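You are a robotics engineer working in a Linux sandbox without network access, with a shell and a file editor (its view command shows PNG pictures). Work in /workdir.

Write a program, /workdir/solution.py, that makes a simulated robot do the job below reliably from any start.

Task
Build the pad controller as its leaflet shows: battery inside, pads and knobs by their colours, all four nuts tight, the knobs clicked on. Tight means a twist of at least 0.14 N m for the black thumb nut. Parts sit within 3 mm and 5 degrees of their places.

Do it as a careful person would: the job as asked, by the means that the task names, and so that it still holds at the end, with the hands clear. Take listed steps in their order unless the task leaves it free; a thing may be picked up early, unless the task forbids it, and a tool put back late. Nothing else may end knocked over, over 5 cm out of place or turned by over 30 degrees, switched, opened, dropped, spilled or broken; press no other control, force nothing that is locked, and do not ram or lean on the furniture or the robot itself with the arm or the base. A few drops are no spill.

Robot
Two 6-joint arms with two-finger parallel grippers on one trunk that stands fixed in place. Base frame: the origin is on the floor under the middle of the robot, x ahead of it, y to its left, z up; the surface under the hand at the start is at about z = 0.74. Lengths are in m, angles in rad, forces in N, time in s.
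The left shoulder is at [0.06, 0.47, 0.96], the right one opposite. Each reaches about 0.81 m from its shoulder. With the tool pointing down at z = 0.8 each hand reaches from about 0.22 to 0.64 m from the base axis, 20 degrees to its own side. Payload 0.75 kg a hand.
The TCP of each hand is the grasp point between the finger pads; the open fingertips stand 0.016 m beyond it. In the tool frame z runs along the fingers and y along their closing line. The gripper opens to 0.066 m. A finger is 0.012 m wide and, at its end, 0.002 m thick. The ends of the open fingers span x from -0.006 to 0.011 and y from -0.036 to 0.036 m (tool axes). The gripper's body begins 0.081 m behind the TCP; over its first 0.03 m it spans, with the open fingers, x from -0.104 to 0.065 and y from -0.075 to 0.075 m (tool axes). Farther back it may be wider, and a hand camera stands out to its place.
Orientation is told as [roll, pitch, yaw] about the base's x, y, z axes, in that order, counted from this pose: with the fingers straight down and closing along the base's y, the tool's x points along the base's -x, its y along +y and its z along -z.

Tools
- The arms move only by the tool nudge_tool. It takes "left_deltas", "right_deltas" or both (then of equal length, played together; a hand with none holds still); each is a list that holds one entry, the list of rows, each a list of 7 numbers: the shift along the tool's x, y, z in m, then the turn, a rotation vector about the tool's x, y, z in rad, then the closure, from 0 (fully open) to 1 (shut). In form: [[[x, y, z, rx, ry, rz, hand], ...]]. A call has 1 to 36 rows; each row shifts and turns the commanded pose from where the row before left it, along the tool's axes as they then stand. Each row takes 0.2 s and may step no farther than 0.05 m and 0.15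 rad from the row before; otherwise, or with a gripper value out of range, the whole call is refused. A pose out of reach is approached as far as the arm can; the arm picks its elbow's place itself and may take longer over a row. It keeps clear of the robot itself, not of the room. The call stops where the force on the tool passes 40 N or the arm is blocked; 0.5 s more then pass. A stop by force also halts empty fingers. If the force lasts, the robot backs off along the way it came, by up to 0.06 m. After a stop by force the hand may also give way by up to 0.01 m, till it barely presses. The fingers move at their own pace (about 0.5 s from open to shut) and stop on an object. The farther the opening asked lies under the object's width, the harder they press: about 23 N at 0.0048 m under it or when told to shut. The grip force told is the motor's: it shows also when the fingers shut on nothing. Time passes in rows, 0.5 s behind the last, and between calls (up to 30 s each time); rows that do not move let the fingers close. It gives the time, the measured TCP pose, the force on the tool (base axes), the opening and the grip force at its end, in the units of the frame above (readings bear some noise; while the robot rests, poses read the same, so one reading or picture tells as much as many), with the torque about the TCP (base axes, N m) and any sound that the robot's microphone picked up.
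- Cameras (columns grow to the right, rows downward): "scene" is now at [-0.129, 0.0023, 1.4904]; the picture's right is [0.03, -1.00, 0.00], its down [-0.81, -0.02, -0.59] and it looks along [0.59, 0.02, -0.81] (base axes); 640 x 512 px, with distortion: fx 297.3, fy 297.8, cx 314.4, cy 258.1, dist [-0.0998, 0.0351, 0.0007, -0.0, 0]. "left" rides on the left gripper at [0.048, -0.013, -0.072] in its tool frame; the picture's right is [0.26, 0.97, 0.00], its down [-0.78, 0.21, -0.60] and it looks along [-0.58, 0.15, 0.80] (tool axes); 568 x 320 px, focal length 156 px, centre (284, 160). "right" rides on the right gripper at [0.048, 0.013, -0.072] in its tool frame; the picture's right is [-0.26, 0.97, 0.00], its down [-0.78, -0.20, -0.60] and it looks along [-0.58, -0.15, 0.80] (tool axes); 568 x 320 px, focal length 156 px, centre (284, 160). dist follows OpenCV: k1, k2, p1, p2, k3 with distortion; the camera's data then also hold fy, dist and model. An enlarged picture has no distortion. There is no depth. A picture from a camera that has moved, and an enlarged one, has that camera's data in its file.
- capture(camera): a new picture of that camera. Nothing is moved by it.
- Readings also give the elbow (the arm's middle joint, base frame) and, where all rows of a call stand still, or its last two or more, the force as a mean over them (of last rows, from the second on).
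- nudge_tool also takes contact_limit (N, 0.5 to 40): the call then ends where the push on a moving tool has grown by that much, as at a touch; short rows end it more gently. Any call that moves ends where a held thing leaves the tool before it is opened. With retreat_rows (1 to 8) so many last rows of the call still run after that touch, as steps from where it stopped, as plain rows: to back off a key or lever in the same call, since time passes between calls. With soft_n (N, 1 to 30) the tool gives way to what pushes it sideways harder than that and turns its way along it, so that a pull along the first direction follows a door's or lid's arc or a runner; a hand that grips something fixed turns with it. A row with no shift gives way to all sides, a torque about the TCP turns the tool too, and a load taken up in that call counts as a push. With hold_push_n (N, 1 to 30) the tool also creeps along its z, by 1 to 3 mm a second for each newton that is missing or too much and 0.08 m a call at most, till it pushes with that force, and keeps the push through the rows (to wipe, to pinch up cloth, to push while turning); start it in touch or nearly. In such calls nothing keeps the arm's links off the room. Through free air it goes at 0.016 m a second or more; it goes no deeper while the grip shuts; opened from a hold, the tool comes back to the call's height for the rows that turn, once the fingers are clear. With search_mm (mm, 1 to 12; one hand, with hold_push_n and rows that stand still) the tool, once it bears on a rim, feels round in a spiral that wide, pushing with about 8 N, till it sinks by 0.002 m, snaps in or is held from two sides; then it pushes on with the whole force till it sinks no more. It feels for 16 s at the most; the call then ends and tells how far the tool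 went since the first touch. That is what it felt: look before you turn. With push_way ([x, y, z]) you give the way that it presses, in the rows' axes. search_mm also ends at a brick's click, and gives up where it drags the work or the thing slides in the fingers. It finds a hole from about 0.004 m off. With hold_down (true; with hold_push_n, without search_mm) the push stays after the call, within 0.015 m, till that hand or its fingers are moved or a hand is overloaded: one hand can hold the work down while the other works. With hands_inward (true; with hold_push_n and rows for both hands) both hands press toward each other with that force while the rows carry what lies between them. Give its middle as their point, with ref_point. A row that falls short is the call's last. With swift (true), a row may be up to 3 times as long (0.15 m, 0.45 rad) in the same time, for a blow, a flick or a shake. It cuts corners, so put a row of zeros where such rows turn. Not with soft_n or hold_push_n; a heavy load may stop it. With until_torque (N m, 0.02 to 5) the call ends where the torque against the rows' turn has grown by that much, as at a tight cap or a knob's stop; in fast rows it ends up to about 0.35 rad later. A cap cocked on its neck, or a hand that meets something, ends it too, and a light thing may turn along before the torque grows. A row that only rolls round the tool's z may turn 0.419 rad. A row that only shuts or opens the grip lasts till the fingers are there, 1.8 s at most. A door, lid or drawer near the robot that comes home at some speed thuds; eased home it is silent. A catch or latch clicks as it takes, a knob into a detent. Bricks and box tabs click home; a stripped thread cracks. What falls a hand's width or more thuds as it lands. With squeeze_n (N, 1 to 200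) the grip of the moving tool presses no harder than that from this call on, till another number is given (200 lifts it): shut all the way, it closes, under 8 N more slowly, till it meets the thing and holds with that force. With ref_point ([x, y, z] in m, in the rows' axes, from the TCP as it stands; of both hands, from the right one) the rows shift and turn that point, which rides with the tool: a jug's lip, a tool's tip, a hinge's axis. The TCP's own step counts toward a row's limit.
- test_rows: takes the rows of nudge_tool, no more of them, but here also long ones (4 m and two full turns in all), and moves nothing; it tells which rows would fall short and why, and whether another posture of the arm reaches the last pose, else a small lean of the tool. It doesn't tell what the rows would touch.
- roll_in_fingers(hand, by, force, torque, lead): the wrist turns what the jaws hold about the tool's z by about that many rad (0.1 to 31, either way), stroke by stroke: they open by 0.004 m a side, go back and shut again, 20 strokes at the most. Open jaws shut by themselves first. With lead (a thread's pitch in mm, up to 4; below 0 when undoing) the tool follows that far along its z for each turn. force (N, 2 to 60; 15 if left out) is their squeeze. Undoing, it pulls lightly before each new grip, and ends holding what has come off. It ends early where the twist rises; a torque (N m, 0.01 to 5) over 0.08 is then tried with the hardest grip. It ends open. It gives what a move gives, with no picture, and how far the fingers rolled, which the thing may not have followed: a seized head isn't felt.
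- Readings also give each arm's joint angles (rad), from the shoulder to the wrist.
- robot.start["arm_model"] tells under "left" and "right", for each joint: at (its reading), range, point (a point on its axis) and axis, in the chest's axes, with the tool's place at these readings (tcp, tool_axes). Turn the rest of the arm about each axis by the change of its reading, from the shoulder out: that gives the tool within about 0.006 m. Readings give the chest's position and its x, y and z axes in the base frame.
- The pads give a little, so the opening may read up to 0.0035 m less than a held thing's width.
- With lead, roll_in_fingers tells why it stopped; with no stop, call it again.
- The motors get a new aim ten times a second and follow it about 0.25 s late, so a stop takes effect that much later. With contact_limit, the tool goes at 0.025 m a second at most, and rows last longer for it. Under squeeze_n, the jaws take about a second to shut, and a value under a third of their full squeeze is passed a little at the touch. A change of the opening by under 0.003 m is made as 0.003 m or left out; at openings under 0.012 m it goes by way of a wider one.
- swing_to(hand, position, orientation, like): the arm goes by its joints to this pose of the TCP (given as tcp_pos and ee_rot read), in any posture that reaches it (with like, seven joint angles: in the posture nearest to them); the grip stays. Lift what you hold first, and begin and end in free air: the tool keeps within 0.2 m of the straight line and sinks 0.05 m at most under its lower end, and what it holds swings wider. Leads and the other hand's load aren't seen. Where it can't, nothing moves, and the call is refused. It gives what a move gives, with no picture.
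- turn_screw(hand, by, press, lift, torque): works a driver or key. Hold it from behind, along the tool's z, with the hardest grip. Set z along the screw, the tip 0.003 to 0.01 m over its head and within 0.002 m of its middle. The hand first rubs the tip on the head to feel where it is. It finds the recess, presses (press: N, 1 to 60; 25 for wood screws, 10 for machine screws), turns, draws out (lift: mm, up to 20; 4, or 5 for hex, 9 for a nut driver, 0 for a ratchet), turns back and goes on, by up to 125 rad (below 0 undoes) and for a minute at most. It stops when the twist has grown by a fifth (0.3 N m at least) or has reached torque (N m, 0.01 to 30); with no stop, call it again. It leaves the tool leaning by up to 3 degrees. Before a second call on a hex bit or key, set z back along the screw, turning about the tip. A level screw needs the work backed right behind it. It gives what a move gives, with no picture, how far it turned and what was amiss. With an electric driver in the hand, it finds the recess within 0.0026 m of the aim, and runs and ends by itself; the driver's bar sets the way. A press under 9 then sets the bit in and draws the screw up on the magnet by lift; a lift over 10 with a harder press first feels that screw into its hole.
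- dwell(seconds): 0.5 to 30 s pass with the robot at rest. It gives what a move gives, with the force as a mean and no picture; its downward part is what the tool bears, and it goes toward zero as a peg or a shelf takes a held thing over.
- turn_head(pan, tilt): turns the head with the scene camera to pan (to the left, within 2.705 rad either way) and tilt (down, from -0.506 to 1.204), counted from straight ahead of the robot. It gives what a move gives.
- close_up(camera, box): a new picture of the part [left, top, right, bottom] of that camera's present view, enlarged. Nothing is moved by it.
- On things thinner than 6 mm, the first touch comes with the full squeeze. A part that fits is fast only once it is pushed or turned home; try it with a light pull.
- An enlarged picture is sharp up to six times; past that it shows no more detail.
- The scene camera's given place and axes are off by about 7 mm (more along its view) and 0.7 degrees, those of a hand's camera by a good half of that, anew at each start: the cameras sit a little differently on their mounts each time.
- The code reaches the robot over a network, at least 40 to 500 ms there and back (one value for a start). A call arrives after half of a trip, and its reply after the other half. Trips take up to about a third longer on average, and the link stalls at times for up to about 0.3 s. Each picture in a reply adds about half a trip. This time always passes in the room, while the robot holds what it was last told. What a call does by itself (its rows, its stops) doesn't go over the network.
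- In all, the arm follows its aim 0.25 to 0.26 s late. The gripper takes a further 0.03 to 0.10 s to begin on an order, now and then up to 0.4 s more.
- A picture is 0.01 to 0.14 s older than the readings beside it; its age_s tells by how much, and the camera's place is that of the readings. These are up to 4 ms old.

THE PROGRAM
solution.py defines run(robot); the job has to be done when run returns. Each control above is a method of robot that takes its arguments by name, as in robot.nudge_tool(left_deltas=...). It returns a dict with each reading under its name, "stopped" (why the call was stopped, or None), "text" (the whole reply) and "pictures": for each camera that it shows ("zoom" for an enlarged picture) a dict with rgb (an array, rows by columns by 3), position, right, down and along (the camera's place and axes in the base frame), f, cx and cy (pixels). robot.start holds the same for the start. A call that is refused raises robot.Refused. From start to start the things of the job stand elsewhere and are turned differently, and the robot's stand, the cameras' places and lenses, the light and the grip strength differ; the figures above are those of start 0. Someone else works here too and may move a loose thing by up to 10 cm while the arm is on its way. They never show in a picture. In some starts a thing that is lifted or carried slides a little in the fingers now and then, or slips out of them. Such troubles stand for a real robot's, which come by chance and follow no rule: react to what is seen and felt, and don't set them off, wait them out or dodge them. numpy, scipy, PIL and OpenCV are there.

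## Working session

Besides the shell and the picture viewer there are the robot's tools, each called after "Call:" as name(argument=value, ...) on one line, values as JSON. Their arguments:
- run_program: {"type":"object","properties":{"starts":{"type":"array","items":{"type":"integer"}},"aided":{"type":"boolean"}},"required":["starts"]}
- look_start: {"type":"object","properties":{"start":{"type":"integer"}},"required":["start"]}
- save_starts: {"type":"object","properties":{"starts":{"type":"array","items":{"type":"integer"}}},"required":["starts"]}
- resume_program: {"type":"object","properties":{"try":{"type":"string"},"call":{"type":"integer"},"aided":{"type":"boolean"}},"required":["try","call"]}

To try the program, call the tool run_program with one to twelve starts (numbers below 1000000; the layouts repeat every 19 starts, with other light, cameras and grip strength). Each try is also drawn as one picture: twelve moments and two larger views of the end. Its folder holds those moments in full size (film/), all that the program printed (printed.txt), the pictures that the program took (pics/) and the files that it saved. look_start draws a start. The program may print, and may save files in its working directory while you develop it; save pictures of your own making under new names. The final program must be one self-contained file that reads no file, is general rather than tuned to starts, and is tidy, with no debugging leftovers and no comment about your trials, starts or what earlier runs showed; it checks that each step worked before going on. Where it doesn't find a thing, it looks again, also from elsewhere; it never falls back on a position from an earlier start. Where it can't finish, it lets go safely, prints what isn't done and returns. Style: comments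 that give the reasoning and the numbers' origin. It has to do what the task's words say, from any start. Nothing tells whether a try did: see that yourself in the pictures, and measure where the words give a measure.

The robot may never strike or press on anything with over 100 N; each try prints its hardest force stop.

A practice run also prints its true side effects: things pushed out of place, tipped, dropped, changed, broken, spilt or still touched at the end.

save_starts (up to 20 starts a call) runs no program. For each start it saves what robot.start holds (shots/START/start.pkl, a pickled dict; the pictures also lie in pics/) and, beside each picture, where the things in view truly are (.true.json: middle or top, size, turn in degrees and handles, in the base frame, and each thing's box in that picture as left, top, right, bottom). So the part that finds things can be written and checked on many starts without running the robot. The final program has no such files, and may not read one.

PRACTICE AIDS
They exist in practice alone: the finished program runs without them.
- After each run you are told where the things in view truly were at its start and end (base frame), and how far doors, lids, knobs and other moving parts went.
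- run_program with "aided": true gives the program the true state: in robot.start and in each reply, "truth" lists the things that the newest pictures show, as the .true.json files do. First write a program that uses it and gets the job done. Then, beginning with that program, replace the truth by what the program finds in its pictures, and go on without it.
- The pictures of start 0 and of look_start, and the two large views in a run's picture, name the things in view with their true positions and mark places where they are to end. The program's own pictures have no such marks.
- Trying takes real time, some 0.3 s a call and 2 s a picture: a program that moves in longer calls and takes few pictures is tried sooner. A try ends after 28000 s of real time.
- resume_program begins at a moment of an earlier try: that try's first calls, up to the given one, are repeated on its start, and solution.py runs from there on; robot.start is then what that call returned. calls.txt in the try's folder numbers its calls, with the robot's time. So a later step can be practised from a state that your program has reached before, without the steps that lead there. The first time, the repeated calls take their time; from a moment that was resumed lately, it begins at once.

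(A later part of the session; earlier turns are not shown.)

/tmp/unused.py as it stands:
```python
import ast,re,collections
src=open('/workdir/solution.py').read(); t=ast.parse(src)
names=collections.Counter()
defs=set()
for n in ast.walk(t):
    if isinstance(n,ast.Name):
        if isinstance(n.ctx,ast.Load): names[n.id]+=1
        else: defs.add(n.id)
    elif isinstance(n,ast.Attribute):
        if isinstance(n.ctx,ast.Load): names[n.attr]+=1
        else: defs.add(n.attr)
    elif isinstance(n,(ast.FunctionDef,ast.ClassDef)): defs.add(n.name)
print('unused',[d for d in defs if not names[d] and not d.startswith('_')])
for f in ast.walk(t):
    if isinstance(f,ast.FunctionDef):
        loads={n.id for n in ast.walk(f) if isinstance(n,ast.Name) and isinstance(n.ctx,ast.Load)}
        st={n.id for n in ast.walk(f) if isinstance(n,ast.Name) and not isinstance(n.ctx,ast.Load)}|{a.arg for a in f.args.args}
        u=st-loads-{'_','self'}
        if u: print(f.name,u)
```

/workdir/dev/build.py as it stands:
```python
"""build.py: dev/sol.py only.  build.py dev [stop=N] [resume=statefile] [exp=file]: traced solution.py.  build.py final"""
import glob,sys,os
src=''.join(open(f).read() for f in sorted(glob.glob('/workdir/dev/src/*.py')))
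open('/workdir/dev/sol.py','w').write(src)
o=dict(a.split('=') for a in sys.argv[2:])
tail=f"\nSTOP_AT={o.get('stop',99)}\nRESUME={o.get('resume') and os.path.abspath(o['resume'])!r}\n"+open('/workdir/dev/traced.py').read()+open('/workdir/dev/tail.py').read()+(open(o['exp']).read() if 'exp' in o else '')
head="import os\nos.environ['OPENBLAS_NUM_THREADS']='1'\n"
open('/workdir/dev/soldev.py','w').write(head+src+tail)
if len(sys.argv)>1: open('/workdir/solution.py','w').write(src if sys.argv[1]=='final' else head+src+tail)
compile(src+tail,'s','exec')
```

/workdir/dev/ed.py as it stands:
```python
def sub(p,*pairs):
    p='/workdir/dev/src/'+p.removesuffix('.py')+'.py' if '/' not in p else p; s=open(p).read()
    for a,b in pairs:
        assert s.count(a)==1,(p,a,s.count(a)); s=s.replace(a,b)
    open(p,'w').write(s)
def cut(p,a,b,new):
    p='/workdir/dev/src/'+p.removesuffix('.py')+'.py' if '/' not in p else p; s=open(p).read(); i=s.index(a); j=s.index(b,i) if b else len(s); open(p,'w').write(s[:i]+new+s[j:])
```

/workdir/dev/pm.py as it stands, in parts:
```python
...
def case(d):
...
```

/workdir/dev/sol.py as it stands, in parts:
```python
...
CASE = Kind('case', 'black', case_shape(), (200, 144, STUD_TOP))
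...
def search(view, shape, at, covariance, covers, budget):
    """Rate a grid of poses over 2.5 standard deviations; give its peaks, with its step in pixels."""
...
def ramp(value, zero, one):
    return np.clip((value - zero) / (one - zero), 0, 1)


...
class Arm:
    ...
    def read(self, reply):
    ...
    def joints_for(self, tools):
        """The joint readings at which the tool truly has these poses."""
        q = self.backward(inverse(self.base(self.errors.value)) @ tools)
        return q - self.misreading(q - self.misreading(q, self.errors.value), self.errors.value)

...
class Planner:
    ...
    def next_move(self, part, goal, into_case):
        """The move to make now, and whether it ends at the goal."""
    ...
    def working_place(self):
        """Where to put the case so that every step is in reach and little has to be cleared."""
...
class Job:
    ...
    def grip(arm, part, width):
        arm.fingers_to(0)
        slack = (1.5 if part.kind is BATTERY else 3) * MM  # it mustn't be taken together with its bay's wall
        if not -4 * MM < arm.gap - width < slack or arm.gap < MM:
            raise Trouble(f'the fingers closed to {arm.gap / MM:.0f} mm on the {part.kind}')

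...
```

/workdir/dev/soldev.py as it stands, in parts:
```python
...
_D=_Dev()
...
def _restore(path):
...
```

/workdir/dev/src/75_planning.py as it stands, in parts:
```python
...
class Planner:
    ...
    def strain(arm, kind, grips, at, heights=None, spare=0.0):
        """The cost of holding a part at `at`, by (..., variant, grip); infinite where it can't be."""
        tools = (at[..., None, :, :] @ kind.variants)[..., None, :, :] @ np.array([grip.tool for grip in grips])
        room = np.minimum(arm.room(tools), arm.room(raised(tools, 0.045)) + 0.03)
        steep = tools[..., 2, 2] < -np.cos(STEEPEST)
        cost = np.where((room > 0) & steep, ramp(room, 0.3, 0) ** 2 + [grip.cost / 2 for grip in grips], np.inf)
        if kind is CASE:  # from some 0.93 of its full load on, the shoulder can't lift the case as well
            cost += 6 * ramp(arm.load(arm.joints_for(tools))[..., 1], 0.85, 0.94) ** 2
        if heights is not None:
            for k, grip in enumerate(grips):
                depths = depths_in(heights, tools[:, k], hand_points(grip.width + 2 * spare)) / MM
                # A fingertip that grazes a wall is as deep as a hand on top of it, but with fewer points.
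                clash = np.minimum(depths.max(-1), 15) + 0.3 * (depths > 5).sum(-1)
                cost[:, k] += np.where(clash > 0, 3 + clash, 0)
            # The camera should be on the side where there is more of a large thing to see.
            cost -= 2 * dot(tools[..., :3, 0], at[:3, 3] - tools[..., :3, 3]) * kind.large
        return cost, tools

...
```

```bash
cd /workdir && cat > /tmp/l.py <<'E'
import sys,pickle; sys.path.insert(0,'dev')
import numpy as np
import sol as S
np.set_printoptions(precision=3,suppress=True,linewidth=200)
def load(d):
    f=open(d+'/log.pkl','rb'); L=[]
    while True:
        try: L.append(pickle.load(f))
        except EOFError: break
    return L
if __name__=='__main__':
  L=load('runs/047_start256')
  for e in L:
    if e[1]=='nudge_tool' and (174<=e[0]<=182 or 205<=e[0]<=215 or 316<=e[0]<=323):
        r=e[3]; j=np.array(r['left_joint angles']); q=j[[0,1,3,4,5,6]]
        rows=np.array(e[2]['left_deltas'][0])
        print(e[0],len(rows),rows[:,:3].sum(0)*1000,np.array(r['left_tcp_pos']),q,S.Arm.load(q)[1:3],r['left_contact_force'],(r['stopped'] or '')[:30])
        if e[0]==180: print(r['text'][:700])
E
python /tmp/l.py | cut -c1-230
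```

```text
174 1 [1.    0.953 3.681] [0.594 0.16  0.776] [ 0.576  0.892  1.196 -0.26   0.623  0.59 ] [0.878 0.869] [-0.9, 0.0, 2.3] 
175 1 [0. 0. 0.] [0.594 0.16  0.775] [ 0.574  0.892  1.197 -0.262  0.62   0.592] [0.878 0.869] [-1.4, 0.1, 6.0] 
176 2 [-24.627  -4.855 -34.734] [0.59  0.162 0.784] [ 0.574  0.873  1.196 -0.243  0.667  0.56 ] [0.878 0.878] [2.4, -2.9, -8.7] 
178 2 [-16.127  -2.741 -19.765] [0.592 0.162 0.794] [ 0.574  0.857  1.189 -0.243  0.684  0.552] [0.879 0.889] [5.1, -3.7, -10.5] 
180 29 [ 224.912 -123.573  -76.868] [0.572 0.165 0.776] [ 0.59   0.853  1.248 -0.251  0.682  0.639] [0.865 0.863] [2.0, -0.3, -2.0] stopped in row 7 (left hand): 
time: 304.1
left_tcp_pos: [0.5724, 0.1645, 0.7765]
left_ee_rot: [-0.026, -0.403, -0.112]
left_contact_force: [2.0, -0.3, -2.0]
left_torque: [0.07, -0.02, 0.08]
left_finger_gap: 0.0026
left_grip_force: 32.9
left_joint angles: [0.59, 0.853, 0.0, 1.248, -0.251, 0.682, 0.639]
left_elbow: [0.2801, 0.3221, 1.112]
right_tcp_pos: [0.3604, -0.465, 1.0037]
right_ee_rot: [0.059, 0.053, -0.068]
right_contact_force: [1.1, 0.1, 1.5]
right_torque: [-0.01, 0.12, 0.01]
right_finger_gap: 0.0658
right_grip_force: 0.0
right_joint angles: [-0.024, -0.143, 0.0, 1.923, 0.063, 1.412, 0.033]
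right_elbow: [0.0759, -0.4699, 1.265]
left joints allow a turn about the tool's z of: [3.665, -2.443]
chest position: [0.0002,
181 3 [-30.013  -6.14  -48.643] [0.574 0.164 0.809] [ 0.592  0.799  1.234 -0.237  0.75   0.595] [0.866 0.895] [1.1, -0.5, -8.3] 
182 8 [ 5.933  5.476 45.86 ] [0.596 0.16  0.793] [ 0.557  0.855  1.204 -0.18   0.627  0.511] [0.875 0.883] [1.7, -0.2, -2.4] 
205 1 [0. 0. 0.] [0.597 0.158 0.774] [ 0.574  0.904  1.175 -0.26   0.63   0.592] [0.883 0.874] [-2.3, 1.4, 4.3] 
206 2 [-24.79   -5.179 -34.803] [0.594 0.161 0.782] [ 0.572  0.887  1.175 -0.239  0.668  0.555] [0.883 0.882] [1.9, -1.4, -7.9] 
208 3 [-16.49   -5.258 -21.986] [0.595 0.16  0.793] [ 0.578  0.869  1.173 -0.255  0.682  0.565] [0.883 0.891] [7.6, -3.8, -12.5] 
210 3 [-16.406   0.229 -22.482] [0.592 0.162 0.792] [ 0.572  0.867  1.168 -0.223  0.709  0.555] [0.884 0.894] [16.3, -10.2, -18.5] 
212 4 [-22.214  -8.113 -33.467] [0.592 0.163 0.793] [ 0.572  0.866  1.171 -0.23   0.709  0.543] [0.883 0.893] [2.2, -1.1, -2.7] stopped in row 3 (left hand): 
213 3 [-31.943  -4.753 -49.196] [0.586 0.165 0.795] [ 0.572  0.864  1.154 -0.211  0.771  0.518] [0.886 0.902] [11.3, -7.9, -15.4] 
214 9 [ 9.455  2.47  28.838] [0.582 0.169 0.793] [ 0.571  0.864  1.155 -0.197  0.799  0.515] [0.886 0.901] [3.5, -2.5, -2.5] stopped in row 4 (left hand): 
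215 3 [-28.101  -3.789 -51.122] [0.581 0.17  0.823] [ 0.571  0.813  1.145 -0.192  0.867  0.49 ] [0.885 0.926] [1.6, 0.3, -8.7] 
316 1 [0.405 0.187 0.694] [0.599 0.155 0.776] [ 0.578  0.909  1.164 -0.267  0.63   0.602] [0.885 0.877] [-1.1, 1.2, 2.1] 
317 1 [0. 0. 0.] [0.6   0.156 0.776] [ 0.578  0.909  1.166 -0.272  0.627  0.607] [0.885 0.876] [2.1, -1.0, 5.0] 
318 2 [-23.589  -3.679 -36.649] [0.594 0.158 0.787] [ 0.578  0.878  1.178 -0.253  0.665  0.564] [0.882 0.885] [7.3, -5.6, -7.8] 
320 2 [-14.092  -0.052 -16.667] [0.596 0.159 0.804] [ 0.578  0.857  1.157 -0.243  0.717  0.569] [0.885 0.903] [0.3, -0.7, -8.5] 
322 29 [ 224.665 -117.36   -66.113] [0.37  0.051 0.796] [ 1.087  0.665  1.58  -0.63   0.737  1.597] [0.769 0.781] [-0.1, -0.7, -2.2] 
```

```bash
cd /workdir && ls dev | tr '\n' ' '; echo; ls runs/*/state_*slot0.pkl | awk -F/ '{print $2}' | sort -u | tr '\n' ' '; echo; for d in runs/047_start*; do echo $d $(grep -h "> pick case" $d/trace.txt | cut -c15-140 | head -3); done | cut -c1-330
```

```text
NOTES.md __pycache__ before.sh build.py check_end.py dry.py ed.py ends.py exp final_032.py joints.py judge.py kin.py lag.py mont.py mounts.py pecks.py pics.py pm.py pushes.py raw.py rec.py refit.py replay.py show.py slips.py sol.py soldev.py solution_run044.py src src_bak10 src_bak11 src_bak12 src_bak13 src_bak14 src_bak15 src_bak6 src_bak7 src_bak8 src_bak9 surveys.py t_cal.py t_comb.py t_comb2.py t_detect.py t_fing.py t_large.py tail.py tools.py traced.py 
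010_start0 011_start0 015_start0 022_start1 022_start2 022_start3 022_start4 022_start5 022_start6 022_start7 022_start8 022_start9 027_start10 027_start11 027_start12 027_start13 027_start14 027_start15 027_start16 027_start17 027_start18 027_start3 027_start4 027_start8 028_start38 028_start39 028_start40 028_start41 028_start42 028_start43 028_start44 028_start45 028_start46 028_start47 028_start50 028_start52 029_start43 029_start48 029_start49 029_start51 029_start53 029_start54 029_start55 029_start56 029_start57 029_start58 029_start60 029_start61 030_start51 030_start59 030_start62 030_start63 030_start64 030_start65 030_start66 030_start69 030_start71 030_start75 030_start79 030_start80 031_start51 031_start59 031_start62 031_start64 031_start75 031_start79 033_start100 033_start102 033_start106 033_start108 033_start110 033_start111 037_start117 037_start120 037_start121 037_start122 037_start123 037_start124 041_start125 041_start126 041_start127 041_start128 041_start129 041_start130 041_start131 041_start132 041_start133 041_start134 041_start136 041_start137 042_start135 042_start138 042_start139 042_start140 042_start141 042_start142 042_start155 042_start156 043_start125 043_start141 043_start142 043_start143 043_start144 043_start145 043_start146 043_start147 043_start148 043_start149 046_start221 046_start232 046_start240 046_start241 046_start242 046_start243 046_start244 046_start245 046_start246 046_start250 047_start240 047_start243 047_start245 047_start251 047_start252 047_start253 047_start254 047_start255 047_start256 047_start257 047_start258 047_start259 
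runs/047_start240 pick case(556.7 -2.9 -0.4 y-90.3 t0.1) move left c2.3 lean-28 at[-98.6 -22.1 20.3] gy90 ->(360.0 -40.0 0.0 y-80.0 t0.0)
runs/047_start243 pick case(501.2 6.1 0.1 y2.2 t0.1) move right c1.7 lean20 at[-48.6 -70.6 19.7] gy180 ->(380.0 -20.0 0.0 y100.0 t0.0)
runs/047_start245 pick case(550.4 66.2 -0.3 y13.1 t0.1) move left c1.2 lean20 at[-23.6 70.6 19.7] gy180 ->(340.0 -20.0 0.0 y-90.0 t0.0)
runs/047_start251 pick case(638.8 -110.6 -0.9 y-90.5 t0.1) move right c6.8 lean-36 at[98.6 -9.6 20.9] gy90 ->(500.0 -90.0 0.0 y-30.0 t0.0) pick case(501.6 -87.7 -0.7 y-30.5 t0.0) move right c1.9 lean20 at[-48.6 -70.6 19.7] gy180 ->(500.0 -65.0 0.0 y60.0 t0.0) pick case(499.8 -65.1 -0.6 y60.0 t0.1) move right c0.5 lean-20 at[ 1.4
runs/047_start252 pick case(565.3 79.8 -0.7 y96.2 t0.1) move left c0.9 lean10 at[24.3 70.6 18.9] gy0 ->(350.0 -50.0 0.0 y90.0 t0.0)
runs/047_start253 pick case(563.4 14.2 -0.6 y90.8 t0.1) move left c2.4 lean-28 at[98.6 22.1 20.3] gy-90 ->(350.0 -30.0 0.0 y90.0 t0.0)
runs/047_start254 pick case(564.9 -116.4 -0.3 y88.8 t0.1) move right c0.9 lean10 at[-49.3 70.6 18.9] gy180 ->(360.0 -10.0 0.0 y90.0 t0.0)
runs/047_start255 pick case(610.1 -58.4 0.6 y-75.1 t0.1) move right c6.0 lean-28 at[ 98.6 -22.1 20.3] gy90 ->(450.0 -15.0 0.0 y-30.0 t0.0) pick case(444.7 -8.4 -0.5 y-28.2 t2.1) move right c1.7 lean20 at[-48.6 -70.6 19.7] gy180 ->(385.0 0.0 0.0 y90.0 t0.0) pick case(385.7 -0.6 8.0 y88.8 t4.7) move right c0.9 lean20 at[-23.6 70.6
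runs/047_start256 pick case(595.5 52.1 0.6 y77.3 t0.1) move left c2.9 lean-28 at[98.6 22.1 20.3] gy-90 ->(375.0 -50.0 0.0 y90.0 t0.0) pick case(598.8 51.2 0.5 y77.5 t0.1) move left c3.1 lean-28 at[98.6 22.1 20.3] gy-90 ->(375.0 -50.0 0.0 y90.0 t0.0) pick case(599.3 50.0 0.5 y77.4 t0.1) move left c3.2 lean-28 at[98.6 22.1 20.3] g
runs/047_start257 pick case(540.6 -11.1 -0.6 y-90.3 t0.1) move left c2.1 lean-28 at[-98.6 -10.1 20.3] gy90 ->(335.0 -30.0 0.0 y-90.0 t0.0)
runs/047_start258 pick case(573.5 -46.2 -0.5 y1.6 t0.0) move right c1.7 lean20 at[-48.6 -70.6 19.7] gy180 ->(340.0 30.0 0.0 y90.0 t0.0)
runs/047_start259 pick case(544.0 5.9 -0.9 y-90.2 t0.1) move left c2.5 lean-28 at[-98.6 -22.1 20.3] gy90 ->(355.0 10.0 0.0 y180.0 t0.0)
```

```bash
cd /workdir && cat > /tmp/cl.py <<'E'
import sys,pickle,glob,re,os; sys.path.insert(0,'dev'); sys.path.insert(0,'/tmp')
import numpy as np, sol as S
from l import load
out=[]
for d in sorted(glob.glob('runs/0[2-4]*_start*')):
    if int(d[5:8])<27 or not os.path.exists(d+'/log.pkl') or not os.path.exists(d+'/trace.txt'): continue
    T=open(d+'/trace.txt').read().split('\n'); L=None
    for i,t in enumerate(T):
        if '> pick case' not in t: continue
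        side=re.search(r'move (\w+)',t).group(1); lean=re.search(r'lean(-?\d+)',t).group(1)
        g=next((u for u in T[i+1:i+14] if 'fingers_to 0' in u),None)
        if not g: continue
        n=int(g.split()[0])
        end=next((k for k,u in enumerate(T[i+1:i+80]) if 'lower ' in u or '> pick' in u),79)
        blocked=any('blocked' in u for u in T[i+1:i+1+end])
        L=L or {e[0]:e for e in load(d)}
        if n not in L: continue
        j=np.array(L[n][3][side+'_joint angles']); q=j[[0,1,3,4,5,6]]
        out.append((round(float(S.Arm.load(q)[1]),3),int(lean),blocked,d[5:],int(d.split('start')[1])%19))
out.sort(reverse=True)
print(len(out))
for o in out[:44]: print(*o,end=' | ')
print(); print('blocked',[o for o in out[44:] if o[2]])
E
python /tmp/cl.py
```

```text
166
0.903 -28 False 042_start141 8 | 0.902 -28 False 043_start141 8 | 0.901 -28 False 030_start65 8 | 0.9 -28 False 037_start122 8 | 0.899 -28 False 047_start255 8 | 0.898 -28 True 043_start141 8 | 0.891 20 False 037_start117 3 | 0.89 28 True 027_start8 8 | 0.886 -28 False 041_start137 4 | 0.886 -28 False 030_start79 3 | 0.885 -28 True 047_start256 9 | 0.885 -28 False 047_start256 9 | 0.883 -28 True 047_start256 9 | 0.883 -28 False 031_start79 3 | 0.882 36 False 029_start56 18 | 0.882 -28 True 047_start256 9 | 0.881 -28 False 029_start60 3 | 0.879 -10 False 041_start137 4 | 0.879 -28 False 037_start123 9 | 0.878 -28 True 047_start256 9 | 0.878 -28 False 043_start142 9 | 0.878 -28 False 042_start142 9 | 0.878 -28 False 028_start47 9 | 0.877 28 False 027_start4 4 | 0.876 -28 False 030_start66 9 | 0.876 -36 False 041_start136 3 | 0.875 20 False 027_start10 10 | 0.875 -10 False 046_start232 4 | 0.874 -10 False 041_start137 4 | 0.873 10 False 042_start138 5 | 0.873 10 False 033_start100 5 | 0.873 10 False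 031_start64 7 | 0.873 10 False 031_start62 5 | 0.873 10 False 030_start62 5 | 0.872 10 False 047_start252 5 | 0.871 36 False 028_start46 8 | 0.871 36 False 028_start39 1 | 0.871 28 False 027_start14 14 | 0.871 28 False 027_start13 13 | 0.871 -28 False 041_start128 14 | 0.871 -36 False 047_start251 4 | 0.87 28 False 027_start16 16 | 0.87 10 False 037_start121 7 | 0.87 10 False 028_start45 7 | 
blocked []
```

```bash
cd /workdir && cat > /tmp/alt.py <<'E'
import sys,glob,re,os; sys.path.insert(0,'dev')
import numpy as np, soldev as S
from multiprocessing import Pool
S._D.robot=None; S._D.txt=open('/dev/null','w')
best={}
for d in sorted(glob.glob('runs/0[34]*_start*')):
    st=sorted(glob.glob(d+'/state_*slot0.pkl'))
    if st and int(d[5:8])>=37: best[int(d.split('start')[1])%19]=st[0]
_ramp=S.ramp
def go(k):
    res=[]
    for lo,hi in ((0.85,0.94),(0.85,0.90),(0.85,0.87),(0.83,0.85)):
        S.ramp=lambda x,a,b,lo=lo,hi=hi:(np.maximum((x-lo)/(hi-lo),0) if (a,b)==(0.85,0.94) else _ramp(x,a,b))
        job=S._restore(best[k]); P=job.planner; case=job.bench.case
        goal=P.working_place(); s=''
        for _ in range(4):
            m,last=P.next_move(case,goal,False)
            ld=[float(m.arm.load(m.arm.joints_for(a@m.grip.tool))[1]) for a in (m.start,m.goal)]
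            s+=f'{m.arm.side[0]}{m.grip.lean/S.DEG:.0f}:{max(ld)*1000:.0f} '
            case.at=m.goal
            if last: break
        res.append(s)
    return f'{k:2d} '+' | '.join(f'{s:30s}' for s in res)
with Pool(8) as p:
    for r in p.map(go,sorted(best)): print(r)
E
grep -n "def ramp" -A3 dev/sol.py; nproc; time python /tmp/alt.py
```

```text
714:def ramp(value, zero, one):
715-    return np.clip((value - zero) / (one - zero), 0, 1)
716-
717-
2
 0 r-28:853                       | r-28:853                       | r-28:853                       | r-36:824                      
 1 r-28:870                       | r-36:855                       | r-36:855                       | r36:835 r0:831                
 2 l-28:866                       | l-28:847                       | l-28:847                       | l-36:828                      
 3 l20:859 r10:868                | l28:856 r10:868                | l-28:848 l10:851               | l-28:829 l-20:832             
 4 r-36:870 r-10:854 r0:866       | r-36:853 r10:844 r0:866        | r-36:853 r-10:828 r0:850       | r36:844 r-28:831 r-10:831     
 5 l10:871                        | l10:843                        | l10:843                        | l20:828                       
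 6 l-28:870                       | l-36:854                       | l-36:854                       | l36:833                       
 7 r10:851                        | r10:851                        | r10:851                        | r-20:830                      
 8 r-28:901 r20:868               | r-36:861 r-10:829              | r-36:861 r-10:829              | r-36:861 r-10:829             
 9 l-28:879                       | l-36:859                       | l-36:859                       | l-36:859                      
10 l-28:864                       | l-28:850                       | l-28:850                       | r-36:831                      
11 r20:869                        | r-28:845                       | r-28:845                       | r28:836                       
12 l-28:866                       | l-36:852                       | l36:852                        | l-36:831                      
13 l-36:864                       | l-36:864                       | l-36:849                       | l36:841 l-10:828              
14 l36:861                        | l36:861                        | l36:848                        | l36:842 l0:822                
15 r20:871                        | r-28:855                       | r36:850                        | r36:832                       
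16 l36:859                        | l36:859                        | l36:848                        | l36:830 r0:821                
17 l20:863                        | l20:846                        | l20:846                        | l-28:823                      
18 r-28:858                       | r-28:858                       | r-36:842                       | r-36:827                      
real	4m59.064s
user	9m11.011s
sys	0m4.574s
```

```bash
cd /workdir && cat > /tmp/e.py <<'E'
import sys; sys.path.insert(0,'dev')
from ed import *
sub('75_planning',
("""        if kind is CASE:  # from some 0.93 of its full load on, the shoulder can't lift the case as well
            cost += 6 * ramp(arm.load(arm.joints_for(tools))[..., 1], 0.85, 0.94) ** 2
""","""        if kind is CASE:  # from some 0.88 of its full load on, a shoulder may fail to lift the case as well
            cost += 6 * (np.maximum(arm.load(arm.joints_for(tools))[..., 1] - 0.85, 0) / 0.05) ** 2
"""))
E
grep -q "0.85, 0.94" dev/src/75_planning.py && python /tmp/e.py; grep -n "full load" dev/src/75_planning.py | cut -c1-60
for s in 240 255 259; do n=$(grep -n 'closed to 0 mm on the plate' runs/047_start$s/trace.txt | head -1 | cut -d: -f1); sed -n "$((n-8)),$((n))p" runs/047_start$s/trace.txt | grep -v "fit#" | cut -c1-175; echo; done; for r in 037 041 042 043 046 047; do echo $r $(grep -l 'closed to 0 mm on the plate' runs/${r}_*/printed.txt | wc -l) of $(ls -d runs/${r}_* | wc -l); done; grep -l 'closed to 0 mm on the plate' runs/04[45]_*/printed.txt
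```

```text
96:        if kind is CASE:  # from some 0.88 of its full lo
 557    716 sight right case(361.1 -40.8 0.9 y-79.9 t0.4) = None (364.3 -41.9 -2.4 y-79.9 t0.3) true-est [-5.5  1.9  1.8] y-80.0 t0  
 557    716 > pick plate(362.8 -40.4 42.4 y-79.9 t3.1) move right c10.2 lean-10 at[ 18.7 -20.   -1.8] gy0 ->(360.9 -41.0 37.8 y-79.9 t0.4)
 559    718   sight right plate(362.8 -40.4 42.4 y-79.9 t3.1) = None (362.8 -39.5 42.5 y-79.9 t3.3) true-est [-2.8  0.5 -1.5] y-80.0 t3  
 560    720   settle (347.4 -62.5 74.2 y-79.6 t10.3) 1.80 = 1.31   
 561    721   settle (347.4 -62.5 62.2 y-79.6 t10.3) 1.20 = 1.17   
 565    725   fingers_to 0 = None gap 0.0 tool(356.9 -61.4 61.9 y-80.6 t9.1)  
 565    725   TROUBLE pick the fingers closed to 0 mm on the plate

 700    916 sight right case(389.2 3.3 0.1 y90.3 t0.2) = None (389.2 3.0 0.3 y90.6 t0.1) true-est [  5.8 -11.   -0.9] y90.0 t0  
 700    916 > pick plate(390.1 2.5 42.7 y90.3 t4.2) move right c8.1 lean10 at[-17.3 -20.   -1.8] gy180 ->(389.2 3.2 37.0 y90.3 t0.2)
 702    918   sight right plate(390.1 2.5 42.7 y90.3 t4.2) = None (390.2 2.8 43.1 y90.3 t4.6) true-est [ 4.9 -9.8 -1.1] y90.0 t4  
 703    919   settle (409.2 -21.1 73.9 y-89.3 t11.1) 1.80 = 0.49   
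 706    922   settle (409.2 -21.1 61.9 y-89.3 t11.1) 1.20 = 0.40  [3 calls] 
 710    926   fingers_to 0 = None gap 0.0 tool(407.3 -18.5 55.0 y-88.9 t11.3)  
 710    926   TROUBLE pick the fingers closed to 0 mm on the plate

 675    816 sight right case(354.3 11.4 -1.4 y179.7 t0.3) = None (356.0 12.8 0.6 y-179.8 t0.0) true-est [ 9.  -7.8 -1.2] y180.0 t0  
 675    816 > pick plate(355.7 11.9 38.7 y-180.0 t0.3) move right c13.6 lean-20 at[-0.   0.6 -1. ] gy-90 ->(354.4 11.3 35.5 y179.7 t0.3)
 677    818   sight right plate(355.7 11.9 38.7 y-180.0 t0.3) = None (355.3 12.1 37.2 y-180.0 t0.2) true-est [ 9.7 -7.1 -0.2] y180.0 t0  
 678    820   settle (355.3 9.7 68.6 y90.0 t20.2) 1.80 = 0.78   
 685    825   settle (355.3 9.7 56.6 y90.0 t20.2) 1.20 = 4.21  [7 calls] 
 687    827   fingers_to 0 = None gap 0.0 tool(363.0 11.6 61.9 y89.7 t21.4)  
 687    827   TROUBLE pick the fingers closed to 0 mm on the plate

037 1 of 6
041 1 of 12
042 1 of 8
043 1 of 10
046 1 of 10
047 3 of 12
runs/044_start207/printed.txt
runs/044_start210/printed.txt
```

```bash
cd /workdir && python dev/build.py && python dev/build.py final && awk 'length>120' solution.py | wc -l && python -c "import solution" && python /tmp/unused.py && cp -r dev/src dev/src_bak16 && cp solution.py dev/solution_run048.py; grep -n -i "truth\|trial\|pickle\|open(" solution.py
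```

```text
0
unused ['run']
```

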